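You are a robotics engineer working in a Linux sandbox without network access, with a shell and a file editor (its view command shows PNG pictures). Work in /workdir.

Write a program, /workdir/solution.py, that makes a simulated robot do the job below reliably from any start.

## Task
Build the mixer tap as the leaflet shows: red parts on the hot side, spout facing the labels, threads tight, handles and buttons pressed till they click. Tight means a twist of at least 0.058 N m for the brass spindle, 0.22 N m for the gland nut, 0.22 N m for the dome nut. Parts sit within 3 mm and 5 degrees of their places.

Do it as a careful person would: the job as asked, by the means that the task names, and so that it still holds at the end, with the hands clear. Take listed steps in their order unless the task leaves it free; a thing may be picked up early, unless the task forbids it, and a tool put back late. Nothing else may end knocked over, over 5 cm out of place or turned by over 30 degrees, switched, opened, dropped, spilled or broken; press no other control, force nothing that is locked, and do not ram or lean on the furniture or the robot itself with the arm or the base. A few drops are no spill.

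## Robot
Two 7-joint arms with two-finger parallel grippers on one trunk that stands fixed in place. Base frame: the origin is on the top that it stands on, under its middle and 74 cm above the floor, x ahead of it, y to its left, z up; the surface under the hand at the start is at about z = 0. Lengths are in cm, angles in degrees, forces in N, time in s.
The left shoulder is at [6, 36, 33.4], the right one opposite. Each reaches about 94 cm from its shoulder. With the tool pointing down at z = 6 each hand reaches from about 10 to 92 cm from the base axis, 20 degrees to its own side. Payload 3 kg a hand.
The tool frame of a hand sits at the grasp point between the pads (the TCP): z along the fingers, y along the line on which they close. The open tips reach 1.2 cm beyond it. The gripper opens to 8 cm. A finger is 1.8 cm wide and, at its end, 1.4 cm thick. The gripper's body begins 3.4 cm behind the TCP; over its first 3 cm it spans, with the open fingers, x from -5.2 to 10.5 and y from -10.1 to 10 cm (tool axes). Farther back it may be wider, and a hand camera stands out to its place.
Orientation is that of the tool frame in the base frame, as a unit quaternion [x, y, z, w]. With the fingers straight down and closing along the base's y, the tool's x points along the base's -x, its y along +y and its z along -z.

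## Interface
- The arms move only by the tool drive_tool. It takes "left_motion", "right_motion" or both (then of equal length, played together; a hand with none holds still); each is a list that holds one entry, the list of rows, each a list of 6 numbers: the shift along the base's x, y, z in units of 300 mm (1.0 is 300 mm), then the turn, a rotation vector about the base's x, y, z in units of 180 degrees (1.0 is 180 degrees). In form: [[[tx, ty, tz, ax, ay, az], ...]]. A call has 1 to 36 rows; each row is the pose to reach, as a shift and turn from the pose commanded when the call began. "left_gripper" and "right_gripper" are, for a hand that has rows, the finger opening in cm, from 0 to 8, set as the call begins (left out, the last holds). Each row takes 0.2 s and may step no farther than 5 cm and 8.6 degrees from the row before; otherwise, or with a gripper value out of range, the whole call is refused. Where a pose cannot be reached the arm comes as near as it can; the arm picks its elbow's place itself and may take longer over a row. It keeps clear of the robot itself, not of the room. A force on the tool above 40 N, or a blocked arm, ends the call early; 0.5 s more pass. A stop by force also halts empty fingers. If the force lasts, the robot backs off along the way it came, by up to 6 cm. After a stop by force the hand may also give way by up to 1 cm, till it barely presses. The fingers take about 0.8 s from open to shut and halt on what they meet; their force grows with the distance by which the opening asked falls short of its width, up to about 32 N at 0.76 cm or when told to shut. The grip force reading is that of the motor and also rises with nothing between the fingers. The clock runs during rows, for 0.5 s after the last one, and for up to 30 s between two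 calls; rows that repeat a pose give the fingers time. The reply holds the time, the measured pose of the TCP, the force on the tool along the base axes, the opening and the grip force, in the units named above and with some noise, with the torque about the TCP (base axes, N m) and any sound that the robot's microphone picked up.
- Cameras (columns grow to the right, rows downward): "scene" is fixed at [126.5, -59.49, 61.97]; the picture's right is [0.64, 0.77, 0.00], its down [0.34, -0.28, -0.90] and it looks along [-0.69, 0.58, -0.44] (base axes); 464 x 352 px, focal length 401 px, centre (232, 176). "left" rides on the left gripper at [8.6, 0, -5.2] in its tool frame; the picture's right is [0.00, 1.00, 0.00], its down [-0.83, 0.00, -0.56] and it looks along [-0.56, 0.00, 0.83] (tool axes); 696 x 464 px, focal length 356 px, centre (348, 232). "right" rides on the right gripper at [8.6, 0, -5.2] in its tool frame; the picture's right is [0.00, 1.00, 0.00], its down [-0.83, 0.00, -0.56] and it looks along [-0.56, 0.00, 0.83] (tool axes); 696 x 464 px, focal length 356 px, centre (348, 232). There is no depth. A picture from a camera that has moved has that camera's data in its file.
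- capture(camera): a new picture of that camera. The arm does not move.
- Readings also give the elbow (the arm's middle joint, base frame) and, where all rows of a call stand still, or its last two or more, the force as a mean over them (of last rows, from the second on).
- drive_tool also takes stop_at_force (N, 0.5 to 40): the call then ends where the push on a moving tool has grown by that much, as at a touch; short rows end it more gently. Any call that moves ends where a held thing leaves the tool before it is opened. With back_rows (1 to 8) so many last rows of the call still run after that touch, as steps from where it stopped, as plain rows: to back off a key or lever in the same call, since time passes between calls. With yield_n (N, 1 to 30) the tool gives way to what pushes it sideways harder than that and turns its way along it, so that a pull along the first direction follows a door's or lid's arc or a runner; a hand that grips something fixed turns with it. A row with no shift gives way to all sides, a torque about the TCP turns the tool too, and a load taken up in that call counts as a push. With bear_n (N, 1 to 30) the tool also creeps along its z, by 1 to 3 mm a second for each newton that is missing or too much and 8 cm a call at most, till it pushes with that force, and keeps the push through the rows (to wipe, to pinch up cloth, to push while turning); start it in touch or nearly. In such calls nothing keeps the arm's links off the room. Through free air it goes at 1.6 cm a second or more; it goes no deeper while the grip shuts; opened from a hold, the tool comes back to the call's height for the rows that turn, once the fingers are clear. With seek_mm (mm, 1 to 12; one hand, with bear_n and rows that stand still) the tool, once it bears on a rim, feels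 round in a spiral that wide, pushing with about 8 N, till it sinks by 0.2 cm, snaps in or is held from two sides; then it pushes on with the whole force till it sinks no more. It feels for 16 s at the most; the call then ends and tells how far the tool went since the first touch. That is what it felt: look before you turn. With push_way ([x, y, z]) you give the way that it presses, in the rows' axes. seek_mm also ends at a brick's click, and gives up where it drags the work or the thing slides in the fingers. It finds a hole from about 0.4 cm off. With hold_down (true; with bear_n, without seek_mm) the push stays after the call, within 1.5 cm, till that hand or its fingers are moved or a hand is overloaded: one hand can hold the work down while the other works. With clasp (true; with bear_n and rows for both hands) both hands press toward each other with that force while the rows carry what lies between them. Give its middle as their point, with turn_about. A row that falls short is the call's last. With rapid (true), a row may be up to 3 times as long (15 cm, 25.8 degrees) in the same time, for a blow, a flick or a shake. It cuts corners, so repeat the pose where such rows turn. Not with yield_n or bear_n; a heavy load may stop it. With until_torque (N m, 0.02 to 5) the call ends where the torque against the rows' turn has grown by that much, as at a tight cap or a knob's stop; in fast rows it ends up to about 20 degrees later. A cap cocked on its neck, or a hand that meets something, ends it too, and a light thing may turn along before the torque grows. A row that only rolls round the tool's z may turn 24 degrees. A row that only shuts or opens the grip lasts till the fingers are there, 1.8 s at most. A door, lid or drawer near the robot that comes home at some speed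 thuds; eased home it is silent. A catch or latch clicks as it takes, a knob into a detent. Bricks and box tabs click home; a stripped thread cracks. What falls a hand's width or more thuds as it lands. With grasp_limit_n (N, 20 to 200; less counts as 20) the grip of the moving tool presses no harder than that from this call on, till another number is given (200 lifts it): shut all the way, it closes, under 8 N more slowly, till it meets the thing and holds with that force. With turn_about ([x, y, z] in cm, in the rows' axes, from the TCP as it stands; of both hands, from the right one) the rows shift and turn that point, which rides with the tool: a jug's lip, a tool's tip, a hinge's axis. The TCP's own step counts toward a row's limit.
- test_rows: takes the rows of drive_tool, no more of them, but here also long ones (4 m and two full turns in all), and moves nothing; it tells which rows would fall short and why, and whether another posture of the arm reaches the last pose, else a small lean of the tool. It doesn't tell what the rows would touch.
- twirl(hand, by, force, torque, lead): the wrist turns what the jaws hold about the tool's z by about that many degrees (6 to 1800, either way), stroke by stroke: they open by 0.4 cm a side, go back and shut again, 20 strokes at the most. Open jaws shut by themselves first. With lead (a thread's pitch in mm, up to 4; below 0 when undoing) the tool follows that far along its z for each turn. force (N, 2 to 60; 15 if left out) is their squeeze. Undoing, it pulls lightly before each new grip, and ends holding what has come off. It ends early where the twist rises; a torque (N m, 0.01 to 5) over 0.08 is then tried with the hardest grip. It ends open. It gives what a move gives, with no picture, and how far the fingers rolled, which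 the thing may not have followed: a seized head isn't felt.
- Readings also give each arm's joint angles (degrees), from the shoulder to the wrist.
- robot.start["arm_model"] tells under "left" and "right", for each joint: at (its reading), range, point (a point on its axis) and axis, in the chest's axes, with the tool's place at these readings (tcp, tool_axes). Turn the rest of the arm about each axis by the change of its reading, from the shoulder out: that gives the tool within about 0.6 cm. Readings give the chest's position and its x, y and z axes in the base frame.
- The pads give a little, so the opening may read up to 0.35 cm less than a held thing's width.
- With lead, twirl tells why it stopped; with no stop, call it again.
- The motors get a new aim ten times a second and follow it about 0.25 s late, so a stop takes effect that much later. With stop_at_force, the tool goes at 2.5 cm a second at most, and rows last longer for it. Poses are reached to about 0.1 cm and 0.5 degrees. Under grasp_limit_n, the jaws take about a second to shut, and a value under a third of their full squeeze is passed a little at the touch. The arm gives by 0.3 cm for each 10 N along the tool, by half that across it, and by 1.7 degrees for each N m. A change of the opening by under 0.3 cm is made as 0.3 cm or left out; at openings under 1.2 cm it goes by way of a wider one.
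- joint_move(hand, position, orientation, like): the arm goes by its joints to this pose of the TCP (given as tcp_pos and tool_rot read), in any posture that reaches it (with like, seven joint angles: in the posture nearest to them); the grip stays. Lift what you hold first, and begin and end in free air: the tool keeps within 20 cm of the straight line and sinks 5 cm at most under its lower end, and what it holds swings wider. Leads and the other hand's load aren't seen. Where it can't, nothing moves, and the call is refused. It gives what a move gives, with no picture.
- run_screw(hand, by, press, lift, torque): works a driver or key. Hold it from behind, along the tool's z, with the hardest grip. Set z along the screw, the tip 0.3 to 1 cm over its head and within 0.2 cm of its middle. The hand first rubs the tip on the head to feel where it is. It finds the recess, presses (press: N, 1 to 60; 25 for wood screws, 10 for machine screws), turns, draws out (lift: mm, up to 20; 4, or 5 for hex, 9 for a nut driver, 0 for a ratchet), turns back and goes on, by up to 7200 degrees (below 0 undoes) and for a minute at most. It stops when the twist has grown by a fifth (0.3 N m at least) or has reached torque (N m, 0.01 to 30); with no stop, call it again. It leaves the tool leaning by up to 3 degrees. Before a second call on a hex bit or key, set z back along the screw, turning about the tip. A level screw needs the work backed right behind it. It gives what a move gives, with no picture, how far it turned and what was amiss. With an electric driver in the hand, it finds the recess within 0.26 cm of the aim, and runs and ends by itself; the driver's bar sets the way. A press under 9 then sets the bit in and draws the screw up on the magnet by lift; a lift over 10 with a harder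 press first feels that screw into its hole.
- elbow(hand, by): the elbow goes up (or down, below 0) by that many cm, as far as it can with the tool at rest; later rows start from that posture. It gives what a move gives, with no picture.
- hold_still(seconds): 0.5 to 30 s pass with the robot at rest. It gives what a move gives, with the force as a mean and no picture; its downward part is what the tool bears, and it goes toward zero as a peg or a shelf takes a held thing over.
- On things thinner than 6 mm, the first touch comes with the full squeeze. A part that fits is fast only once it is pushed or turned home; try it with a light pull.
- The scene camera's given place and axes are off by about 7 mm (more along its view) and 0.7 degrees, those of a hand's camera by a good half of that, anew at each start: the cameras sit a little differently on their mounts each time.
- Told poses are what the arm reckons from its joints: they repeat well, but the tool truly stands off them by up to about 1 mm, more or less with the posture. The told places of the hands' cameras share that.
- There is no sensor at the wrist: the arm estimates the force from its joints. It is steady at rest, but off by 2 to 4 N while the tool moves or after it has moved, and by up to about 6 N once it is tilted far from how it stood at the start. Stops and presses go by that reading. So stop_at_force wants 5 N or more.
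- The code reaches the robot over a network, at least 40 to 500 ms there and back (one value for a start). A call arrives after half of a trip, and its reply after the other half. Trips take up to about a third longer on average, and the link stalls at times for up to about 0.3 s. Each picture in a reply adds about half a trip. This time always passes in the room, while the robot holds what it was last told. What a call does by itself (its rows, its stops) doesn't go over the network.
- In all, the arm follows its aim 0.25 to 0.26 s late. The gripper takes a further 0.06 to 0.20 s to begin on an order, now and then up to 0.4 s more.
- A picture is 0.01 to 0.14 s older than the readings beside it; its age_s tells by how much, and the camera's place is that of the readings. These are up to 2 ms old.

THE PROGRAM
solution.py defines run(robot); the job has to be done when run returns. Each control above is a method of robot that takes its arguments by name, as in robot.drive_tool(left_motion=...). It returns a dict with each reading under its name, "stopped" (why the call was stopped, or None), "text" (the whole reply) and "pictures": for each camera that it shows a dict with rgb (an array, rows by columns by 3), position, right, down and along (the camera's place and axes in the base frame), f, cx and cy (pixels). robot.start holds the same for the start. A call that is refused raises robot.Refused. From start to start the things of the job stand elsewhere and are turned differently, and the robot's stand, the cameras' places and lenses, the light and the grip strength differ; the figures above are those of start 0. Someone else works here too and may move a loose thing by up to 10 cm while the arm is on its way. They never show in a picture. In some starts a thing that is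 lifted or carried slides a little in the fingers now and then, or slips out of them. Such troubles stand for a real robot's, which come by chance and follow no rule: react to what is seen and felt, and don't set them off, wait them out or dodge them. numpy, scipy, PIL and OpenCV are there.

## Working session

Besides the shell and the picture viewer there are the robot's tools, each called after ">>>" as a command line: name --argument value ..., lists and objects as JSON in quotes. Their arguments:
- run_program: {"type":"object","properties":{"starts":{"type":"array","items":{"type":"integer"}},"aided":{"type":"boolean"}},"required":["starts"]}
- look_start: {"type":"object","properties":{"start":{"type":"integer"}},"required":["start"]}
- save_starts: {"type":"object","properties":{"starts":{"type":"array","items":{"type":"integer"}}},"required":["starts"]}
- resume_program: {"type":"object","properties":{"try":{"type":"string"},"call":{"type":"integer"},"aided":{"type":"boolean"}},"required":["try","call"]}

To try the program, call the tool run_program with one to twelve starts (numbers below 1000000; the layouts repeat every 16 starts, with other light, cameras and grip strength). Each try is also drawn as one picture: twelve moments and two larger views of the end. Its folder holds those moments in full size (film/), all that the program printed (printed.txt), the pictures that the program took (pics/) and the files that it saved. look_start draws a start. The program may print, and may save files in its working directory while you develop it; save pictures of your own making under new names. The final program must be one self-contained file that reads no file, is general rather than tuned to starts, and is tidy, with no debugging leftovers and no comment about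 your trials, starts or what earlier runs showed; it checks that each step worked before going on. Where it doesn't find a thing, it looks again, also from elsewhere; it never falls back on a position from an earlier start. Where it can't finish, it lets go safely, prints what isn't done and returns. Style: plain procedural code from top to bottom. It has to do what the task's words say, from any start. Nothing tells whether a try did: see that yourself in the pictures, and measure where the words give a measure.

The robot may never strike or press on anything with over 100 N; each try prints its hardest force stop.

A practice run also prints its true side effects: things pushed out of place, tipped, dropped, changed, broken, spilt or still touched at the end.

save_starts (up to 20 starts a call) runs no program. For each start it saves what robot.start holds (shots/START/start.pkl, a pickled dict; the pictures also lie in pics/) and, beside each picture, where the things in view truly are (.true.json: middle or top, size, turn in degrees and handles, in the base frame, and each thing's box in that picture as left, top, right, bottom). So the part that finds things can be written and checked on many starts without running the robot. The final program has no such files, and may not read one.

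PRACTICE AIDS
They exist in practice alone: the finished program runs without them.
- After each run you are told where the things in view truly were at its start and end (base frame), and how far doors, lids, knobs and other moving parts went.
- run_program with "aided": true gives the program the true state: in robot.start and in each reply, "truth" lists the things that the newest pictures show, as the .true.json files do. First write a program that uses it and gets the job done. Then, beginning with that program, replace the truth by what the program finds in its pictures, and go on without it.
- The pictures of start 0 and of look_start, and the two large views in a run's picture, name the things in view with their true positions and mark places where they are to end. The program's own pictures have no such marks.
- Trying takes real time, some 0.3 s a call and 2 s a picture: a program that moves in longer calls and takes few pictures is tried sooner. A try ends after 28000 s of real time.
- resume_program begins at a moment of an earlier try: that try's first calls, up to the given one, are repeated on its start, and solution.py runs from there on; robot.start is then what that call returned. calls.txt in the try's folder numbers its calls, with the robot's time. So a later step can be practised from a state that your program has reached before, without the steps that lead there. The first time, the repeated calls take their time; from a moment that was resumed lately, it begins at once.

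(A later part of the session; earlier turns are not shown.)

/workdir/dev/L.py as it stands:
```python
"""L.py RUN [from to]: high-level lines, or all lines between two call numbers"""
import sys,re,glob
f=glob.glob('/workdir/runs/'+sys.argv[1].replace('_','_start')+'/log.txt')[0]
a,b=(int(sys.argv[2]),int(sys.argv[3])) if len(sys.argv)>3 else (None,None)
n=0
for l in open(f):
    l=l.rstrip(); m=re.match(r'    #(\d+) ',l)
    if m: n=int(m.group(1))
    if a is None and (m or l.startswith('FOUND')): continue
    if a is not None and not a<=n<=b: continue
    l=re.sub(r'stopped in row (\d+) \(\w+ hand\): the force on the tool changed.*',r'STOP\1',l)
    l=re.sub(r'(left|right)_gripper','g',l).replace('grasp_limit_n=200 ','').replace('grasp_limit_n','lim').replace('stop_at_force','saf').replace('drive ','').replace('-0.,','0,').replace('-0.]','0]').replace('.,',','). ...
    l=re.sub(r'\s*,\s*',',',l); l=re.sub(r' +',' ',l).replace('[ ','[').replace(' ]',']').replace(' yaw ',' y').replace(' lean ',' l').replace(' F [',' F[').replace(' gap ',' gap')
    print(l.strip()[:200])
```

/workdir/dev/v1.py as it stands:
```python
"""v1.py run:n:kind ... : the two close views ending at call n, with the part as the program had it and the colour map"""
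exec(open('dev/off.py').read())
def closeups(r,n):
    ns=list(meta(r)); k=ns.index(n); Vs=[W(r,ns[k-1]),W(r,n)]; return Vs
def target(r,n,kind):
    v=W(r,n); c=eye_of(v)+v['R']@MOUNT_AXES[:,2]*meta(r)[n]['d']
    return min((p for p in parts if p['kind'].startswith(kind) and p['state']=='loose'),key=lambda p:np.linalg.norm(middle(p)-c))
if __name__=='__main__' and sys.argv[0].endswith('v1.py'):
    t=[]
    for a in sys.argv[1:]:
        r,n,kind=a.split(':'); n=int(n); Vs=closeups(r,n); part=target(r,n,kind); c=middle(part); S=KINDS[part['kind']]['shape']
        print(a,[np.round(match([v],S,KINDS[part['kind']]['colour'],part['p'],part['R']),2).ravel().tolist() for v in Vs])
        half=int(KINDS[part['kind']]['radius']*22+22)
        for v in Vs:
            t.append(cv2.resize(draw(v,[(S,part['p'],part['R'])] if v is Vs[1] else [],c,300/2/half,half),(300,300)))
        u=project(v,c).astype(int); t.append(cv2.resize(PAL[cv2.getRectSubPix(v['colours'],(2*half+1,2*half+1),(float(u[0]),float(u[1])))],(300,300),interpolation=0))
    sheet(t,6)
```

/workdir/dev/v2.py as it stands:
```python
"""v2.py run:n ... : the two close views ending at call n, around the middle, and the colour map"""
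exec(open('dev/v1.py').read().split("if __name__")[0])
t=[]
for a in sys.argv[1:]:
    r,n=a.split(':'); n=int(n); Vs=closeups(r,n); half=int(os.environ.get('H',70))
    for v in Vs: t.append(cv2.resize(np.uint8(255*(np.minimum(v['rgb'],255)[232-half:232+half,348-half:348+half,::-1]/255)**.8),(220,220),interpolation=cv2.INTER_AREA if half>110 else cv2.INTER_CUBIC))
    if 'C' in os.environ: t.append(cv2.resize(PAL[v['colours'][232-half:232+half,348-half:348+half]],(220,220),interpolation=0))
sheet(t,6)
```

```bash
cd /workdir; for r in runs/024_*; do echo == $r; cut -c1-170 $r/printed.txt | head -12; done; cat dev/x2.py | head -50
```

```text
== runs/024_start49
== runs/024_start50
== runs/024_start52
== runs/024_start53
== runs/024_start54
== runs/024_start55


LOG = []
def say(*a):
    LOG.append(' '.join(x if isinstance(x, str) else np.array2string(np.asarray(x, float), precision=2, suppress_small=True, separator=',') for x in a))
def tru(robot, name, near):
    t = robot.capture(camera='right')['truth']; t = t['things'] if isinstance(t, dict) else t
    return min((q for q in t if name in q['name']), key=lambda q: np.linalg.norm(np.subtract(q['centre'], near)), default=dict(centre=[0, 0, 0], tilt=-1))
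def run(robot):
    try: go(robot)
    finally: open('log.txt', 'w').write('\n'.join(LOG) + '\n')
def go(robot):
    add_shapes(); note(robot.start); h = 'right'
    for k in SIDE: resync(k)
    t = robot.start['truth']; t = t['things'] if isinstance(t, dict) else t
    b = next(q for q in t if 'seal' in q['name']); Y0 = b['centre'][1] + 34
    rng = np.random.default_rng(int(robot.start['pictures']['scene']['rgb'].sum()))
    move(robot, 'left', [50, 40, 35])
    G = lambda: now[h + '_grasp_force']
    def over(p, grip=None):
        play(robot, {h: route(h, [(aim[h][0] * [1, 1, 0] + UP * 14, None)] * 2 + [(p * [1, 1, 0] + UP * 14, down(0))] * 2 + [(p + UP * 4, down(0))], 3.5)}, {h: grip})
    def up(z, step, **o):
        n = 0
        while n < 3 and not move(robot, h, aim[h][0] * [1, 1, 0] + UP * z, step=step, **o): n += 1
        return n
    def seen(name):
        q = tru(robot, name, tcp(h)); return np.subtract(q['centre'], tcp(h)), q['tilt'], np.array(q['centre'])
    s = np.array([67, Y0 - 34, 1.95]); over(s, 4.6)
    V = [(2.2, 3.17, 200, 4.0), (2.2, 3.17, 200, 1.5), (2.2, 3.17, 200, 0.4), (2.2, 3.05, 200, 4.0), (2.2, 3.3, 200, 4.0), (2.2, 3.17, 20, 4.0), (2.55, 3.17, 200, 4.0), (2.2, 3.05, 20, 0.4)]
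    order = [V[k] for k in rng.permutation(len(V))] + [V[k] for k in rng.permutation(len(V))] + [(2.55, 0, 20, 0.4), (2.2, 3.17, 200, 4.0)]
    for k, (z, w, lim, step) in enumerate(order):
        advance(robot, h, s * [1, 1, 0] + UP * z, step=0.5); g0 = jaws(robot, h, w, lim); f0 = G()
        n = up(6.2, step, **(dict(stop_at_force=15) if step < 1 else {}))
        d, tilt, c = seen('seal')
        say('A z %.2f w %.2f lim %d step %.1f: g0 %.2f/%.0fN gap %.2f/%.1fN below %.2f tilt %d stops %d' % (z, w, lim, step, g0, f0, gap(h), G(), -d[2], tilt, n))
        if k == len(order) - 1 and d[2] > -1.6: break
        if d[2] > -1.6:
            if w == 0: jaws(robot, h, 3.17)
            advance(robot, h, s + UP * (0.3 - d[2]), step=0.5)
        jaws(robot, h, 4.6)
        if tilt > 20 or np.linalg.norm((c - s)[:2]) > 0.5: say('off the stand', c); break
    X = np.array([(x, Y0 + y, 0.9) for x in range(48, 72) for y in range(-34, -16)], float)
    def free(*taken):
        P = [(np.array(q['centre']), 8 if 'spout' in q['name'] and 'seal' not in q['name'] else 3) for q in t if 'centre' in q and max(q['size']) < 20] + [(p, 3) for p in taken]
        return X[np.argmax(np.min([np.linalg.norm((X - p)[:, :2], axis=1) - r for p, r in P], 0))]
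    def trials(name, half, wide, variants):
        for w, lim, back in [variants[k] for k in rng.permutation(len(variants))]:
            jaws(robot, h, wide); up(5, 2); d, tilt, c = seen(name)
            if tilt > 15 or abs(c[2] - 0.9 - half) > 0.2: say(name, 'lies badly', c, tilt); return
            move(robot, h, c * [1, 1, 0] + UP * 4 + [*rng.normal(0, 0.07, 2), 0]); advance(robot, h, aim[h][0] * [1, 1, 0] + UP * 1.8, step=0.4)
```

```bash
cd /workdir; cat runs/025_*/log.txt | grep '^A' | sort | cut -c1-120; cat runs/025_*/log.txt | grep -v '^A' | sort | cut -c1-100 | uniq -c | head -30; cat runs/024_*/log.txt | grep '^A' | sort | cut -c1-100 | awk 'NR%3==0'
```

```text
A z 2.35 lim 20 step 0.4: g0 3.46/21N gap 1.87/17.1N below 0.46 tilt 3 stops 0 [ 0.05,-0.06]
A z 2.35 lim 20 step 2.0: g0 3.49/19N gap 1.85/19.2N below 1.01 tilt 14 stops 0 [0.23,0.  ]
A z 2.35 lim 20 step 2.0: g0 3.49/20N gap 1.87/17.9N below 0.96 tilt 4 stops 1 [ 0.1 ,-0.13]
A z 2.35 lim 200 step 0.4: g0 3.46/40N gap 2.84/33.6N below -0.68 tilt 37 stops 3 [-0.66, 1.01]
A z 2.35 lim 200 step 0.4: g0 3.48/37N gap 0.00/28.9N below 2.25 tilt 153 stops 3 [-2.52,-0.32]
A z 2.55 lim 20 step 0.4: g0 3.46/17N gap 1.87/15.3N below 0.86 tilt 0 stops 0 [-0.01, 0.01]
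A z 2.55 lim 20 step 0.4: g0 3.51/18N gap 1.77/17.8N below 1.15 tilt 0 stops 0 [ 0.01,-0.08]
A z 2.55 lim 20 step 2.0: g0 3.44/19N gap 1.85/15.6N below 1.16 tilt 0 stops 0 [-0.06,-0.04]
A z 2.55 lim 20 step 2.0: g0 3.51/18N gap 1.84/16.8N below 1.34 tilt 1 stops 0 [-0.13,-0.01]
A z 2.55 lim 200 step 0.4: g0 3.42/27N gap 1.68/27.6N below 1.10 tilt 15 stops 2 [0.23,0.01]
A z 2.55 lim 200 step 0.4: g0 3.48/37N gap 2.85/36.7N below 0.19 tilt 5 stops 3 [ 0.23,-0.04]
A z 2.75 lim 20 step 0.4: g0 3.49/17N gap 1.85/16.0N below 1.07 tilt 1 stops 0 [-0.04, 0.  ]
A z 2.75 lim 20 step 0.4: g0 3.49/19N gap 1.84/18.0N below 1.20 tilt 2 stops 0 [ 0.08,-0.06]
A z 2.75 lim 20 step 2.0: g0 3.53/19N gap 1.85/14.7N below 1.24 tilt 0 stops 0 [-0.12,-0.01]
A z 2.75 lim 200 step 0.4: g0 3.46/28N gap 1.70/28.4N below 0.52 tilt 2 stops 1 [-0.09, 0.  ]
A z 2.75 lim 200 step 0.4: g0 3.49/40N gap 2.84/39.8N below 0.38 tilt 1 stops 2 [ 0.04,-0.13]
A z 2.75 lim 200 step 0.4: g0 3.50/32N gap 0.00/0.0N below 3.40 tilt 0 stops 2 [-2.88,-2.39]
A z 2.75 lim 200 step 0.4: g0 3.50/34N gap 1.68/35.2N below 0.82 tilt 2 stops 1 [0.14,0.03]
      1 O gap 3.06/0.0N slid 0.36
      1 O gap 3.06/0.0N slid 1.02
      1 O gap 3.07/0.1N slid 0.95
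      1 O gap 3.08/0.0N slid 0.96
      1 O gap 3.08/0.1N slid 0.95
      1 O gap 3.09/0.1N slid 0.95
      1 O gap 3.10/0.9N slid 0.86
      1 O gap 3.11/0.9N slid 0.74
      1 O gap 3.13/0.0N slid 0.94
      1 O gap 3.13/0.0N slid 0.95
      1 O gap 3.13/0.1N slid 0.83
      1 O gap 3.13/0.1N slid 0.94
      1 O gap 3.15/0.7N slid 0.88
      1 O gap 3.17/0.1N slid 0.85
      1 O gap 3.42/20.6N slid 0.91
      1 O gap 3.48/20.7N slid 0.56
      1 off the stand [ 64.1,-42.4,  1.2]
      1 off the stand [ 64.5,-45.3,  2. ]
      1 off the stand [ 65.8,-34.6,  2. ]
      1 off the stand [ 67. ,-40.8,  2.1]
      1 off the stand [ 68.1,-38.7,  2. ]
A z 2.20 w 3.05 lim 20 step 0.4: g0 3.48/18N gap 3.02/2.1N below 1.20 tilt 0 stops 1
A z 2.20 w 3.05 lim 20 step 0.4: g0 3.53/19N gap 3.04/1.0N below 0.47 tilt 4 stops 1
A z 2.20 w 3.05 lim 200 step 4.0: g0 3.46/20N gap 2.97/4.4N below 0.75 tilt 0 stops 1
A z 2.20 w 3.05 lim 200 step 4.0: g0 3.48/22N gap 3.02/0.1N below 3.99 tilt 0 stops 1
A z 2.20 w 3.05 lim 200 step 4.0: g0 3.53/20N gap 2.97/1.2N below -0.29 tilt 13 stops 1
A z 2.20 w 3.17 lim 20 step 4.0: g0 3.46/14N gap 3.15/2.2N below 0.52 tilt 0 stops 1
A z 2.20 w 3.17 lim 20 step 4.0: g0 3.49/19N gap 3.06/0.7N below 0.79 tilt 4 stops 1
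A z 2.20 w 3.17 lim 20 step 4.0: g0 3.53/16N gap 3.08/1.3N below 0.39 tilt 4 stops 1
A z 2.20 w 3.17 lim 20 step 4.0: g0 3.55/16N gap 3.00/1.3N below 0.48 tilt 8 stops 1
A z 2.20 w 3.17 lim 200 step 0.4: g0 3.48/18N gap 3.02/1.4N below 0.88 tilt 1 stops 1
A z 2.20 w 3.17 lim 200 step 0.4: g0 3.51/21N gap 3.21/0.0N below 3.95 tilt 0 stops 1
A z 2.20 w 3.17 lim 200 step 0.4: g0 3.55/14N gap 3.08/0.8N below 0.30 tilt 3 stops 1
A z 2.20 w 3.17 lim 200 step 1.5: g0 3.46/20N gap 3.20/0.0N below 3.97 tilt 0 stops 1
A z 2.20 w 3.17 lim 200 step 1.5: g0 3.49/26N gap 3.17/0.0N below 3.94 tilt 0 stops 1
A z 2.20 w 3.17 lim 200 step 1.5: g0 3.55/14N gap 3.08/1.1N below 0.51 tilt 4 stops 1
A z 2.20 w 3.17 lim 200 step 4.0: g0 3.46/14N gap 3.15/2.6N below 0.49 tilt 0 stops 1
A z 2.20 w 3.17 lim 200 step 4.0: g0 3.47/14N gap 3.12/4.7N below 0.67 tilt 0 stops 1
A z 2.20 w 3.17 lim 200 step 4.0: g0 3.48/18N gap 3.06/2.0N below 0.65 tilt 0 stops 1
A z 2.20 w 3.17 lim 200 step 4.0: g0 3.53/26N gap 3.20/0.0N below 4.01 tilt 0 stops 1
A z 2.20 w 3.30 lim 200 step 4.0: g0 3.48/11N gap 3.19/1.0N below 0.83 tilt 3 stops 1
A z 2.20 w 3.30 lim 200 step 4.0: g0 3.50/8N gap 3.39/3.6N below 0.56 tilt 0 stops 1
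A z 2.20 w 3.30 lim 200 step 4.0: g0 3.55/11N gap 3.20/0.4N below 0.43 tilt 2 stops 1
A z 2.55 w 0.00 lim 20 step 0.4: g0 3.43/18N gap 1.79/15.2N below 0.98 tilt 5 stops 0
A z 2.55 w 0.00 lim 20 step 0.4: g0 3.46/21N gap 1.85/17.5N below 0.88 tilt 0 stops 2
A z 2.55 w 3.17 lim 200 step 4.0: g0 3.46/15N gap 3.08/1.1N below 0.78 tilt 2 stops 1
A z 2.55 w 3.17 lim 200 step 4.0: g0 3.49/26N gap 3.17/0.1N below 3.94 tilt 5 stops 1
A z 2.55 w 3.17 lim 200 step 4.0: g0 3.51/19N gap 3.19/0.0N below 4.01 tilt 0 stops 1
```

```bash
cd /workdir; python dev/L.py 026_77 262 312; echo; python dev/L.py 026_77 140 149
```

```text
#263 t710 l g=3.39 [59.48,23.08,5.65] y-0 l0 F[0,0,1] gap3.43
#264 t713 l saf=6 [59.55,23.06,2.63] y-0 l0 F[1,0,0] gap3.43
#265 t714 l lim=20 g=0.0 [59.55,23.06,2.65] y-0 l0 F[1,0,0] gap2.29
#266 t716 l saf=10 [59.51,23.08,4.99] y-0 l0 F[1,-1,1] gap2.29
PICK left fit cost 6 gap2.29 [0.02,-0.,0.75] [0,0,-1]
#267 t720 l [50.49,-0.81,14.27] y0 l0 F[-1,-1,0] gap2.29
INHAND #268 0. [0.02,-0.,0.75] [0,0,-1] packing [50.47,-0.81,13.52] tilt 0 hd 90 sc 0.89 T-m [-0.07,0.01,-0.02] tilt 0
#269 t721 l [50.5,-0.77,13.91] y-0 l0 F[-1,0,2] gap2.29
#270 t726 l saf=6 [50.53,-0.78,9.46] y-0 l0 F[-2,-1,0] gap2.29
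IN packing foot 8.44
#271 t727 l g=3.49 [50.53,-0.78,9.46] y-0 l0 F[-2,-1,0] gap3.48
#272 t729 l [50.63,-0.83,14.43] y-0 l0 F[1,0,0] gap3.48
#273 t730 l g=1.3 [50.62,-0.83,14.42] y-0 l0 F[1,-1,0] gap1.27
#274 t731 l g=1.3 [50.62,-0.83,14.42] y-0 l0 F[1,-1,0] gap1.27
#275 t734 l saf=6 [50.59,-0.93,12.1] y-0 l0 F[0,0,2] gap1.30 STOP8
#276 t735 l saf=6 [50.63,-0.86,12.04] y-0 l0 F[0,2,1] gap1.30 STOP2
FEEL packing left 1.67
#277 t736 l [50.6,-0.89,14.08] y-0 l0 F[0,1,1] gap1.27
!! TROUBLE fit_part the packing is not on its seat
#278 t737 l g=2.47 [50.61,-0.9,14.07] y-0 l0 F[0,1,1] gap2.47
#279 t739 l [50.6,-0.85,18.04] y0 l0 F[0,-1,1] gap2.47
#280 t742 l [45.96,47.03,30.02] y-0 l0 F[1,-2,2] gap2.47
#281 t746 r g=3.39 [50.51,-0.9,13.4] y-0 l0 F[0,2,0] gap3.38
#282 t749 r saf=6 [50.5,-0.91,10.42] y-0 l0 F[-1,3,0] gap3.38
#283 t751 r lim=20 g=0.0 [50.42,-0.86,10.4] y-0 l0 F[-1,4,0] gap1.14
#284 t753 r saf=10 [50.4,-0.88,10.35] y-0 l0 F[-1,4,0] gap1.14 STOP3
#285 t754 r saf=15 [50.4,-0.88,10.35] y-0 l0 F[-1,5,0] gap1.14
#286 t755 r g=2.49 [50.49,-0.96,10.45] y-0 l0 F[0,2,-2] gap2.44
#287 t756 r g=3.64 [50.48,-0.95,10.43] y-0 l0 F[0,2,-2] gap3.64
!! TROUBLE fit_part the packing did not come free
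#288 t757 r g=4.84 [50.48,-0.95,10.43] y-0 l0 F[0,2,-2] gap4.86
#289 t759 r [50.47,-0.9,14.51] y-0 l0 F[-1,0,0] gap4.86
#290 t764 r g=8.0 [47.61,-0.8,17.89] y157 l24 F[0,2,1] gap7.96
#291 t765 r g=8.0 [47.19,-0.87,18.39] y-180 l28 F[2,1,-1] gap7.96
#293 t771 r g=8.0 [49.22,-0.88,18.85] y23 l4 F[1,2,-1] gap7.96
#294 t772 r g=8.0 [49.57,-0.81,18.91] y-0 l0 F[-1,2,-1] gap7.96
LOCATE #295 False packing [50.5,-0.88,9.67] tilt 0 hd 90 sc 0.89 T-m [-0.1,-0.02,-1.57] tilt 0
#296 t776 r [45.93,-46.98,30.03] y0 l0 F[0,2,0] gap7.96
#297 t778 l+r g=8.0 g=8.0 [44.23,10.96,21.87] y0 l34 F[-1,0,-1] gap7.98
#300 t782 l+r g=8.0 g=8.0 [55.49,11.03,22.55] y-0 l26 F[1,-1,2] gap7.98
#303 t784 l+r g=8.0 g=8.0 [68.92,10.99,23.7] y0 l15 F[-1,2,0] gap7.98
#306 t788 l+r g=8.0 g=8.0 [68.97,35.02,23.76] y-0 l15 F[0,-1,0] gap7.98
#309 t791 l+r g=8.0 g=8.0 [55.49,35.02,22.52] y0 l26 F[0,-1,1] gap7.98
#312 t793 l+r g=8.0 g=8.0 [44.21,34.98,21.83] y0 l34 F[1,-1,-1] gap7.98
FOUND seal [67.04,-45.01,1.95] tilt 0 hd 132 sc 1.01
FOUND handle [34.92,16.07,0.0] tilt 0 hd -168 sc 0.99
FOUND handle [41.71,-44.52,0.9] tilt 0 hd -83 sc 0.96
FOUND gland nut [41.85,-9.12,0.9] tilt 0 hd -11 sc 1.08
FOUND gland nut [53.07,-34.62,0.9] tilt 0 hd -161 sc 0.92
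FOUND dome nut [55.06,25.01,0.9] tilt 0 hd -92 sc 0.92
FOUND red button [71.16,13.56,0.9] tilt 0 hd -162 sc 0.88
FOUND blue button [52.72,-52.57,-0.0] tilt 0 hd 108 sc 1.03
FOUND spout [73.63,-7.62,-0.13] tilt 1 hd -136 sc 0.95
FOUND packing [32.27,-17.61,1.26] tilt 104 hd -3 sc 0.76
SCORES sea1.01 han0.99 han0.96 gla1.08 gla0.92 dom0.92 red0.88 blu1.03 spo0.95 pac0.76 MISSING [] cpu 102

#140 t370 l [50.57,-21.07,15.27] y-107 l0 F[1,-1,-1] gap0.00
DONE spindle hot t370 #140 cpu 69
#141 t374 l g=8.0 [44.14,4.34,10.51] y164 l0 F[1,2,1] gap8.01
#143 t378 l g=8.0 [43.47,5.51,10.55] y-106 l0 F[0,-1,1] gap8.01
LOCATE #144 True spindle [42.42,1.72,1.99] tilt 96 hd 74 sc 0.98 T-m [-0.03,0.11,0.01] tilt 96
#145 t382 l g=2.94 [43.81,6.44,5.24] y-107 l0 F[-1,-1,1] gap2.99
#146 t384 l saf=6 [43.8,6.37,3.34] y-107 l0 F[-1,-3,1] gap2.96 STOP7
#147 t385 l saf=6 [43.81,6.4,3.34] y-107 l0 F[0,-2,1] gap2.96 STOP2
!! TROUBLE fit_part the fingers met something beside the spindle
#148 t386 l g=4.16 [43.81,6.39,3.34] y-107 l0 F[0,-1,0] gap4.19
#149 t388 l [43.78,6.47,7.34] y-107 l0 F[1,-1,-3] gap4.19
```

```bash
cd /workdir; python dev/L.py 026_67 174 184; python dev/L.py 026_67 | sed -n '/TROUBLE/,$p' | cut -c1-150 | head -40
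```

```text
#174 t520 r [46.07,-46.89,30.05] y-0 l0 F[0,2,-1] gap1.36
#175 t524 l g=8.0 [66.95,22.51,11.07] y-90 l0 F[-1,1,1] gap8.01
#177 t528 l g=8.0 [66.07,21.49,11.07] y0 l0 F[-1,1,1] gap8.01
LOCATE #178 True washer [66.95,21.49,2.1] tilt 0 hd 88 sc 1.06 T-m [0.05,0.01,0.0] tilt 0
#179 t531 l g=3.49 [66.91,21.48,5.65] y0 l0 F[0,0,2] gap3.43
#180 t533 l saf=6 [66.95,21.49,2.68] y0 l0 F[1,0,1] gap3.43
#181 t534 l lim=20 g=0.0 [66.94,21.49,2.69] y0 l0 F[1,0,1] gap2.42
#182 t536 l saf=10 [67.,21.49,5.02] y-0 l0 F[0,0,0] gap1.63 stopped in row 7 (left hand): the held thing left the tool; the commanded pose is now the measured one
#183 t537 l saf=10 [66.99,21.5,5.13] y-0 l0 F[0,1,0] gap0.09
!! TROUBLE fit_part the washer slipped in the fingers
#184 t538 l lim=20 g=0.0 [66.98,21.5,5.12] y-0 l0 F[0,1,0] gap0.09
!! TROUBLE fit_part the washer slipped in the fingers
SCORES sea0.92 han0.98 han0.88 gla0.98 gla0.98 spo1.02 pac1.04 pac0.94 red1.13 blu1.11 dom0.79 was0.62 MISSING [] cpu 86
LOCATE #211 False washer [28.95,35.51,1.41] tilt 51 hd 90 sc 0.62 T-m [21.65,-51.69,6.52] tilt 0
SCORES sea0.92 han0.98 han0.88 gla0.98 gla0.98 spo1.02 pac1.04 pac0.94 red1.13 blu1.11 dom0.79 was1.06 MISSING [] cpu 95
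LOCATE #236 False washer [38.2,34.44,1.46] tilt 70 hd 91 sc 1.06 T-m [12.4,-50.63,6.51] tilt 0
SCORES sea0.92 han0.98 han0.88 gla0.98 gla0.98 spo1.02 pac1.04 pac0.94 red1.13 blu1.11 dom0.79 was0.82 MISSING [] cpu 103
LOCATE #261 False washer [42.66,36.18,1.5] tilt 73 hd 89 sc 0.82 T-m [24.34,-14.67,0.67] tilt 0
SCORES sea0.92 han0.98 han0.88 gla0.98 gla0.98 spo1.02 pac1.04 pac0.94 red1.13 blu1.11 dom0.79 MISSING ['washer'] cpu 118
SCORES sea0.92 han0.98 han0.88 gla0.98 gla0.98 spo1.02 pac1.04 pac0.94 red1.13 blu1.11 dom0.79 was1.11 MISSING [] cpu 127
LOCATE #306 False washer [42.79,34.51,1.3] tilt 70 hd 91 sc 1.11 T-m [24.21,-13.01,0.87] tilt 0
SCORES sea0.92 han0.98 han0.88 gla0.98 gla0.98 spo1.02 pac1.04 pac0.94 red1.13 blu1.11 dom0.79 MISSING ['washer'] cpu 141
SCORES sea0.92 han0.98 han0.88 gla0.98 gla0.98 spo1.02 pac1.04 pac0.94 red1.13 blu1.11 dom0.79 MISSING ['washer'] cpu 158
SCORES sea0.92 han0.98 han0.88 gla0.98 gla0.98 spo1.02 pac1.04 pac0.94 red1.13 blu1.11 dom0.79 was1.06 MISSING [] cpu 166
LOCATE #371 False washer [46.23,34.54,1.23] tilt 71 hd 91 sc 1.06 T-m [20.77,-13.03,0.93] tilt 0
SCORES sea0.92 han0.98 han0.88 gla0.98 gla0.98 spo1.02 pac1.04 pac0.94 red1.13 blu1.11 dom0.79 was1.01 MISSING [] cpu 175
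LOCATE #396 False washer [42.42,36.34,0.59] tilt 76 hd 90 sc 1.01 T-m [24.58,-14.83,1.59] tilt 0
SCORES sea0.92 han0.98 han0.88 gla0.98 gla0.98 spo1.02 pac1.04 pac0.94 red1.13 blu1.11 dom0.79 MISSING ['washer'] cpu 191
SCORES sea0.92 han0.98 han0.88 gla0.98 gla0.98 spo1.02 pac1.04 pac0.94 red1.13 blu1.11 dom0.79 was1.18 MISSING [] cpu 199
LOCATE #441 False washer [37.25,34.68,1.0] tilt 70 hd 90 sc 1.18 T-m [13.35,-50.88,6.97] tilt 0
SCORES sea0.92 han0.98 han0.88 gla0.98 gla0.98 spo1.02 pac1.04 pac0.94 red1.13 blu1.11 dom0.79 was1.01 MISSING [] cpu 208
!! TROUBLE fit_part no washer could be taken up
LOCATE #466 False washer [48.0,36.31,0.61] tilt 76 hd 90 sc 1.01 T-m [19.0,-14.81,1.57] tilt 0
SCORES sea0.92 han0.98 han0.88 gla0.98 gla0.98 spo1.02 pac1.04 pac0.94 red1.13 blu1.11 dom0.79 MISSING ['washer'] cpu 226
SCORES sea0.92 han0.98 han0.88 gla0.98 gla0.98 spo1.02 pac1.04 pac0.94 red1.13 blu1.11 dom0.79 was1.07 MISSING [] cpu 235
LOCATE #511 False washer [41.98,34.6,1.03] tilt 69 hd 91 sc 1.07 T-m [25.02,-13.09,1.13] tilt 0
SCORES sea0.92 han0.98 han0.88 gla0.98 gla0.98 spo1.02 pac1.04 pac0.94 red1.13 blu1.11 dom0.79 was1.03 MISSING [] cpu 244
LOCATE #536 False washer [48.01,36.31,0.64] tilt 76 hd 91 sc 1.03 T-m [18.99,-14.8,1.54] tilt 0
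SCORES sea0.92 han0.98 han0.88 gla0.98 gla0.98 spo1.02 pac1.04 pac0.94 red1.13 blu1.11 dom0.79 MISSING ['washer'] cpu 261
SCORES sea0.92 han0.98 han0.88 gla0.98 gla0.98 spo1.02 pac1.04 pac0.94 red1.13 blu1.11 dom0.79 was1.09 MISSING [] cpu 270
LOCATE #581 False washer [38.52,34.52,1.33] tilt 70 hd 90 sc 1.09 T-m [12.08,-50.72,6.63] tilt 0
SCORES sea0.92 han0.98 han0.88 gla0.98 gla0.98 spo1.02 pac1.04 pac0.94 red1.13 blu1.11 dom0.79 was0.95 MISSING [] cpu 279
LOCATE #606 False washer [42.85,36.23,1.03] tilt 74 hd 90 sc 0.95 T-m [24.15,-14.72,1.14] tilt 0
SCORES sea0.92 han0.98 han0.88 gla0.98 gla0.98 spo1.02 pac1.04 pac0.94 red1.13 blu1.11 dom0.79 MISSING ['washer'] cpu 296
SCORES sea0.92 han0.98 han0.88 gla0.98 gla0.98 spo1.02 pac1.04 pac0.94 red1.13 blu1.11 dom0.79 was0.98 MISSING [] cpu 305
LOCATE #651 False washer [37.52,34.7,0.57] tilt 68 hd 91 sc 0.98 T-m [13.09,-50.89,7.4] tilt 0
SCORES sea0.92 han0.98 han0.88 gla0.98 gla0.98 spo1.02 pac1.04 pac0.94 red1.13 blu1.11 dom0.79 was1.00 MISSING [] cpu 315
LOCATE #676 False washer [42.48,36.34,0.53] tilt 76 hd 90 sc 1.00 T-m [24.52,-14.84,1.64] tilt 0
SCORES sea0.92 han0.98 han0.88 gla0.98 gla0.98 spo1.02 pac1.04 pac0.94 red1.13 blu1.11 dom0.79 MISSING ['washer'] cpu 332
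SCORES sea0.92 han0.98 han0.88 gla0.98 gla0.98 spo1.02 pac1.04 pac0.94 red1.13 blu1.11 dom0.79 was1.18 MISSING [] cpu 341
!! TROUBLE fit_part no washer could be taken up
```

```bash
cd /workdir; python dev/L.py 026_64 366 392; python dev/L.py 026_64 | sed -n '/not at its site/,$p' | grep -v SCORES | cut -c1-150 | head -24; echo; python dev/L.py 026_78 360 367;  python dev/L.py 026_79 264 271; H=160 python dev/v2.py 026_77:144 026_64:418 026_78:363 026_79:267
```

```text
#366 t1088 r g=8.0 [54.01,-1.1,21.16] y90 l0 F[-2,0,-1] gap7.99
SPOUT #367 1.24 [([56.9,-0.9,8.2],91.0)]
#368 t1092 r [46.,-47.01,30.03] y-0 l0 F[0,-2,-1] gap7.99
#369 t1096 l g=8.0 [61.49,28.9,10.72] y-135 l0 F[0,1,0] gap7.99
#371 t1100 l g=8.0 [60.1,28.96,10.79] y-45 l0 F[0,-1,-1] gap7.99
LOCATE #372 True dome nut [60.74,28.31,0.9] tilt 0 hd -17 sc 0.88 T-m [0.26,-0.51,0.0] tilt 0
#373 t1103 l g=4.6 [60.71,28.35,5.25] y-45 l0 F[0,0,1] gap4.59
#374 t1105 l saf=6 [60.75,28.32,2.24] y-45 l0 F[0,1,1] gap4.59
#375 t1107 l g=0.0 [60.75,28.32,2.23] y-45 l0 F[0,1,1] gap3.54
#376 t1109 l saf=10 [60.72,28.3,4.63] y-45 l0 F[1,0,-1] gap3.54
PICK left fit cost 6 gap3.54 [0.,0.,1.33] [0,0,-1]
#377 t1112 l [50.49,-0.93,13.31] y0 l0 F[0,0,0] gap3.54
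INHAND #378 0. [0.,0.,1.33] [0,0,-1] dome nut [50.49,-0.94,11.98] tilt 0 hd 111 sc 0.88 T-m [0.51,0.03,0.02] tilt 0
#379 t1114 l [50.5,-0.92,12.8] y0 l0 F[-1,0,0] gap3.54
#380 t1116 l saf=6 [50.55,-0.98,12.07] y0 l0 F[0,0,0] gap3.54 STOP6
#381 t1117 l saf=6 [50.55,-0.98,12.04] y0 l0 F[0,1,0] gap3.54 STOP3
IN dome nut foot 10.79
#382 t1140 twirl l force=30 by=400 torque=0.26 lead=1.5 [50.39,-0.9,11.68] y-90 l0 F[1,0,0] gap1.53 rolled 270.0 | strokes: 2 | stopped: the grip shut on nothing
#383 t1141 l g=2.73 [50.41,-0.91,11.76] y-90 l0 F[1,0,-1] gap2.72
#384 t1142 l [50.38,-0.9,15.06] y-90 l0 F[0,0,-2] gap2.72
#385 t1143 l g=0.0 [50.45,-0.94,15.04] y-90 l0 F[0,0,-1] gap0.00
#386 t1144 l g=0.0 [50.45,-0.94,15.04] y-90 l0 F[0,0,-1] gap0.00
#387 t1146 l saf=6 [50.43,-1.01,12.53] y-90 l0 F[-1,2,0] gap0.00
!! TROUBLE fit_part the dome nut is not at its site
#388 t1147 l g=1.2 [50.43,-1.,12.53] y-90 l0 F[-1,2,0] gap1.19
#389 t1149 l [50.38,-0.96,16.48] y-90 l0 F[0,1,-2] gap1.19
#390 t1152 l [45.98,47.04,30.04] y-0 l0 F[-1,-1,0] gap1.19
#391 t1155 l+r g=8.0 g=8.0 [44.3,11.11,21.9] y-0 l34 F[-3,2,-2] gap7.99
!! TROUBLE fit_part the dome nut is not at its site
LOCATE #414 False dome nut [35.89,-24.52,1.24] tilt 82 hd -178 sc 0.93 T-m [22.3,14.55,1.32] tilt 90
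LOCATE #438 False dome nut [53.29,9.53,3.51] tilt 85 hd 0 sc 0.98 T-m [2.91,-19.53,-0.89] tilt 90
LOCATE #463 False dome nut [76.53,-8.73,1.06] tilt 67 hd -0 sc 0.79 T-m [-20.25,-1.27,1.25] tilt 90
LOCATE #489 False dome nut [35.96,-24.47,1.46] tilt 82 hd -178 sc 0.93 T-m [22.23,14.51,1.1] tilt 90
LOCATE #513 False dome nut [53.42,9.46,3.64] tilt 89 hd 1 sc 0.90 T-m [2.78,-19.48,-0.95] tilt 90
LOCATE #538 False dome nut [53.0,8.54,3.55] tilt 88 hd 0 sc 0.79 T-m [3.2,-18.55,-0.89] tilt 90
LOCATE #564 True dome nut [35.19,-12.22,0.96] tilt 55 hd 173 sc 0.64 T-m [22.81,2.12,1.16] tilt 90
!! TROUBLE fit_part the right hand did not get to its place
LOCATE #575 True dome nut [33.64,-12.39,1.36] tilt 54 hd 170 sc 0.77 T-m [24.36,2.24,0.75] tilt 90
!! TROUBLE fit_part the right hand did not get to its place
LOCATE #586 False dome nut [33.64,-12.39,1.36] tilt 54 hd 170 sc 0.77 T-m [24.36,2.24,0.75] tilt 90
LOCATE #611 False dome nut [53.26,10.31,4.65] tilt 85 hd 0 sc 0.91 T-m [2.94,-20.31,-2.03] tilt 90
LOCATE #636 False dome nut [76.17,-30.49,1.84] tilt 67 hd -0 sc 0.87 T-m [-19.89,20.5,0.47] tilt 90
LOCATE #661 False dome nut [76.46,-22.57,0.99] tilt 64 hd -0 sc 0.88 T-m [-20.16,12.57,1.26] tilt 90
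LOCATE #686 False dome nut [53.34,9.49,3.62] tilt 85 hd -0 sc 0.91 T-m [2.87,-19.49,-1.0] tilt 90
LOCATE #711 True dome nut [57.36,-10.99,2.75] tilt 89 hd 101 sc 0.71 T-m [0.03,0.01,-0.07] tilt 90
!! TROUBLE fit_part the left hand did not get to its place
LOCATE #720 True dome nut [57.38,-10.96,2.73] tilt 89 hd 103 sc 0.62 T-m [0.04,-0.01,-0.06] tilt 90
!! TROUBLE fit_part the left hand did not get to its place
LOCATE #729 True dome nut [57.33,-10.97,2.75] tilt 90 hd 102 sc 0.60 T-m [0.07,-0.01,-0.04] tilt 90
!! TROUBLE fit_part the left hand did not get to its place
LOCATE #738 False dome nut [57.33,-10.97,2.75] tilt 90 hd 102 sc 0.60 T-m [0.07,-0.01,-0.04] tilt 90
LOCATE #762 False dome nut [53.26,8.52,3.38] tilt 92 hd 0 sc 0.84 T-m [2.94,-18.53,-0.64] tilt 90

#360 t1047 l g=8.0 [64.98,29.93,10.7] y-90 l0 F[-1,0,1] gap8.00
#362 t1051 l g=8.0 [64.1,29.06,10.76] y0 l0 F[-1,0,0] gap8.00
LOCATE #363 True dome nut [65.25,29.03,0.9] tilt 0 hd 15 sc 0.81 T-m [-0.15,-0.03,0.0] tilt 0
#364 t1053 l g=4.6 [65.27,29.05,5.24] y-0 l0 F[-2,-2,1] gap4.60
#365 t1055 l saf=6 [65.17,29.06,2.24] y-0 l0 F[-1,1,0] gap4.60
#366 t1056 l g=0.0 [65.18,29.08,2.23] y-0 l0 F[-1,1,0] gap0.00
!! TROUBLE fit_part the jaws missed the dome nut
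#367 t1058 l g=1.2 [65.17,29.07,2.23] y-0 l0 F[-1,1,0] gap1.20
#264 t820 l g=8.0 [63.03,7.63,10.71] y-105 l0 F[0,-1,0] gap7.94
#266 t825 l g=8.0 [61.87,6.93,10.75] y-15 l0 F[0,0,0] gap7.94
LOCATE #267 True gland nut [62.79,6.73,0.75] tilt 0 hd -33 sc 0.96 T-m [0.01,-0.03,0.15] tilt 0
#268 t828 l g=4.7 [62.77,6.73,5.6] y-15 l0 F[0,0,0] gap4.67
#269 t830 l saf=6 [62.8,6.68,2.6] y-15 l0 F[0,-1,1] gap4.67
#270 t832 l g=0.0 [62.79,6.68,2.6] y-15 l0 F[0,-1,1] gap0.00
!! TROUBLE fit_part the jaws missed the gland nut
#271 t833 l g=1.2 [62.79,6.68,2.6] y-15 l0 F[0,-1,1] gap1.22
```

View /workdir/v/a.png

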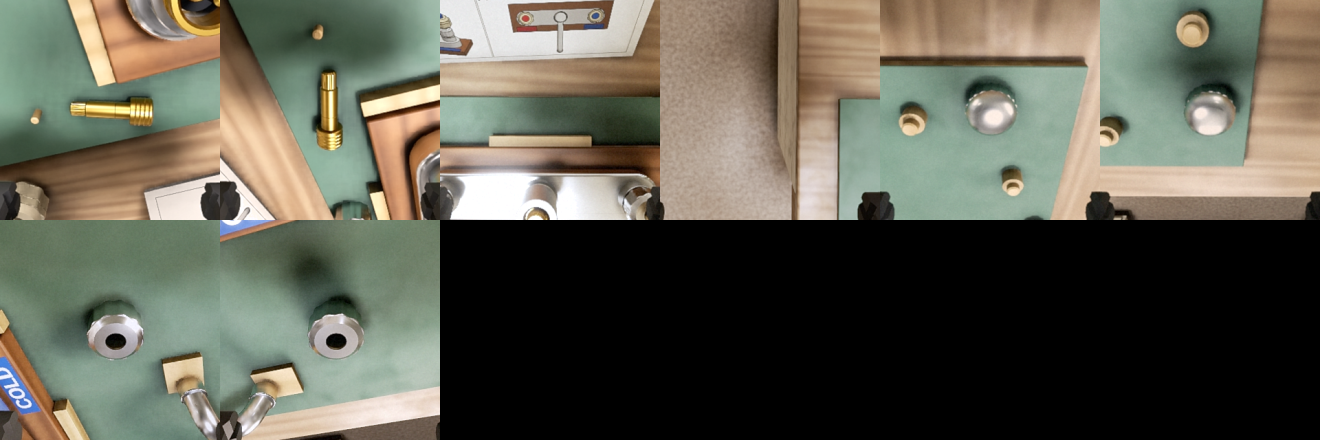

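```bash
cd /workdir; cat dev/v1.py; python dev/L.py 026_64 711 716;  python dev/L.py 026_64 564 571; grep -h 'LOCATE.*True dome' runs/026_*/log.txt runs/023_*/log.txt| cut -c1-130 | head -40
```

```text
"""v1.py run:n:kind ... : the two close views ending at call n, with the part as the program had it and the colour map"""
exec(open('dev/off.py').read())
def closeups(r,n):
    ns=list(meta(r)); k=ns.index(n); Vs=[W(r,ns[k-1]),W(r,n)]; return Vs
def target(r,n,kind):
    v=W(r,n); c=eye_of(v)+v['R']@MOUNT_AXES[:,2]*meta(r)[n]['d']
    return min((p for p in parts if p['kind'].startswith(kind) and p['state']=='loose'),key=lambda p:np.linalg.norm(middle(p)-c))
if __name__=='__main__' and sys.argv[0].endswith('v1.py'):
    t=[]
    for a in sys.argv[1:]:
        r,n,kind=a.split(':'); n=int(n); Vs=closeups(r,n); part=target(r,n,kind); c=middle(part); S=KINDS[part['kind']]['shape']
        print(a,[np.round(match([v],S,KINDS[part['kind']]['colour'],part['p'],part['R']),2).ravel().tolist() for v in Vs])
        half=int(KINDS[part['kind']]['radius']*22+22)
        for v in Vs:
            t.append(cv2.resize(draw(v,[(S,part['p'],part['R'])] if v is Vs[1] else [],c,300/2/half,half),(300,300)))
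        u=project(v,c).astype(int); t.append(cv2.resize(PAL[cv2.getRectSubPix(v['colours'],(2*half+1,2*half+1),(float(u[0]),float(u[1])))],(300,300),interpolation=0))
    sheet(t,6)
#712 t1765 l g=4.62 [56.94,-9.03,15.54] y-79 l20 F[1,1,1] gap4.59
#713 t1769 l saf=6 [56.98,-9.01,6.92] y-79 l20 F[0,0,1] gap4.59 STOP19
#714 t1770 l saf=6 [56.98,-9.,6.89] y-79 l20 F[1,1,0] gap4.59 STOP2
!! TROUBLE fit_part the left hand did not get to its place
#715 t1772 l g=5.79 [56.99,-8.99,6.89] y-79 l20 F[2,1,1] gap5.78
#716 t1773 l [56.75,-7.66,10.65] y-79 l20 F[1,0,-1] gap5.81
#565 t1471 r g=4.62 [34.47,-12.21,29.41] y38 l14 F[-1,0,0] gap4.59
#566 t1473 r g=4.62 [33.39,-12.,29.32] y-7 l20 F[-1,-2,1] gap4.59
#567 t1477 r saf=6 [33.39,-11.93,21.33] y-7 l20 F[-1,-1,0] gap4.59 STOP18
#568 t1479 r saf=6 [33.41,-12.,20.75] y-7 l20 F[0,-1,0] gap4.59 STOP3
#569 t1480 r saf=6 [33.43,-12.,20.23] y-7 l20 F[-2,-2,-1] gap4.59 STOP3
#570 t1481 r saf=6 [33.38,-11.96,19.77] y-7 l20 F[-2,-2,1] gap4.59 STOP3
!! TROUBLE fit_part the right hand did not get to its place
#571 t1486 r g=8.0 [35.76,-11.34,29.71] y118 l8 F[-1,-3,0] gap7.99
  LOCATE #372 True dome nut [60.74, 28.31, 0.9] tilt 0 hd -17 sc 0.88 TRUE-mine [0.26, -0.51, 0.0] tilt 0
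  LOCATE #564 True dome nut [35.19, -12.22, 0.96] tilt 55 hd 173 sc 0.64 TRUE-mine [22.81, 2.12, 1.16] tilt 90
  LOCATE #575 True dome nut [33.64, -12.39, 1.36] tilt 54 hd 170 sc 0.77 TRUE-mine [24.36, 2.24, 0.75] tilt 90
  LOCATE #711 True dome nut [57.36, -10.99, 2.75] tilt 89 hd 101 sc 0.71 TRUE-mine [0.03, 0.01, -0.07] tilt 90
  LOCATE #720 True dome nut [57.38, -10.96, 2.73] tilt 89 hd 103 sc 0.62 TRUE-mine [0.04, -0.01, -0.06] tilt 90
  LOCATE #729 True dome nut [57.33, -10.97, 2.75] tilt 90 hd 102 sc 0.60 TRUE-mine [0.07, -0.01, -0.04] tilt 90
  LOCATE #396 True dome nut [69.81, 36.19, 0.91] tilt 3 hd -171 sc 0.95 TRUE-mine [0.04, -0.08, -0.01] tilt 0
  LOCATE #404 True dome nut [72.44, 9.19, 0.68] tilt 26 hd 131 sc 0.91 TRUE-mine [0.25, -0.22, 0.02] tilt 22
  LOCATE #417 True dome nut [52.87, 21.06, 0.9] tilt 0 hd 131 sc 0.86 TRUE-mine [-0.07, 0.04, -0.0] tilt 0
  LOCATE #363 True dome nut [72.75, 15.28, 0.65] tilt 24 hd 142 sc 0.94 TRUE-mine [0.28, -0.14, -0.06] tilt 20
  LOCATE #376 True dome nut [49.28, 23.02, 0.9] tilt 0 hd 127 sc 0.83 TRUE-mine [-0.08, -0.02, 0.0] tilt 0
  LOCATE #503 True dome nut [72.64, 27.65, 0.65] tilt 8 hd 34 sc 0.90 TRUE-mine [0.04, -0.12, -0.14] tilt 18
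  LOCATE #363 True dome nut [65.25, 29.03, 0.9] tilt 0 hd 15 sc 0.81 TRUE-mine [-0.15, -0.03, 0.0] tilt 0
  LOCATE #396 True dome nut [61.71, 20.91, 0.9] tilt 0 hd -123 sc 0.75 TRUE-mine [-0.01, 0.19, -0.0] tilt 0
  LOCATE #391 True dome nut [54.49, 30.19, 0.9] tilt 0 hd -43 sc 0.59 TRUE-mine [0.01, 0.11, 0.0] tilt 0
  LOCATE #1605 True dome nut [69.51, 32.32, 0.64] tilt 24 hd 96 sc 0.96 
  LOCATE #1619 True dome nut [53.36, 26.82, 0.9] tilt 0 hd 146 sc 0.74 
  LOCATE #525 True dome nut [67.44, 27.69, 0.71] tilt 23 hd 45 sc 1.03 TRUE-mine [-0.12, 0.04, -0.03] tilt 22
  LOCATE #541 True dome nut [53.43, 15.83, 0.9] tilt 0 hd -121 sc 0.81 TRUE-mine [-0.03, 0.17, -0.0] tilt 0
  LOCATE #438 True dome nut [72.44, 9.33, 1.7] tilt 157 hd 178 sc 0.95 TRUE-mine [0.35, -0.04, 0.82] tilt 22
  LOCATE #446 True dome nut [72.44, 9.31, 1.68] tilt 158 hd 178 sc 0.82 TRUE-mine [0.33, -0.02, 0.85] tilt 22
  LOCATE #488 True dome nut [57.21, -31.98, 2.9] tilt 180 hd 74 sc 1.07 TRUE-mine [0.09, -0.02, 0.0] tilt 180
  LOCATE #503 True dome nut [68.63, 30.01, 0.9] tilt 0 hd 130 sc 0.62 TRUE-mine [-0.03, 0.19, -0.0] tilt 0
  LOCATE #589 True dome nut [58.92, 11.55, 1.07] tilt 28 hd -133 sc 1.07 TRUE-mine [0.2, 0.2, -0.06] tilt 0
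  LOCATE #600 True dome nut [59.23, 11.81, 0.23] tilt 30 hd -135 sc 0.94 TRUE-mine [-0.08, -0.06, 0.8] tilt 0
  LOCATE #610 True dome nut [58.73, 11.31, 0.9] tilt 0 hd -86 sc 0.87 TRUE-mine [0.07, 0.09, -0.0] tilt 0
  LOCATE #642 True dome nut [55.92, 22.48, 0.9] tilt 0 hd -45 sc 0.65 TRUE-mine [0.78, -0.48, 1.0] tilt 47
  LOCATE #605 True dome nut [51.86, 28.07, 0.9] tilt 0 hd 154 sc 0.77 TRUE-mine [0.04, -0.07, 0.0] tilt 0
  LOCATE #669 True dome nut [50.99, -0.46, 4.96] tilt 4 hd 117 sc 0.86 
  LOCATE #704 True dome nut [72.64, 27.78, 0.87] tilt 49 hd 145 sc 0.82 TRUE-mine [0.49, -0.21, 0.08] tilt 21
  LOCATE #713 True dome nut [72.39, 27.81, 0.57] tilt 20 hd 109 sc 1.05 TRUE-mine [0.22, -0.14, 0.09] tilt 21
  LOCATE #744 True dome nut [60.19, 22.53, 0.9] tilt 0 hd 95 sc 0.86 TRUE-mine [0.01, -0.33, 0.0] tilt 0
```

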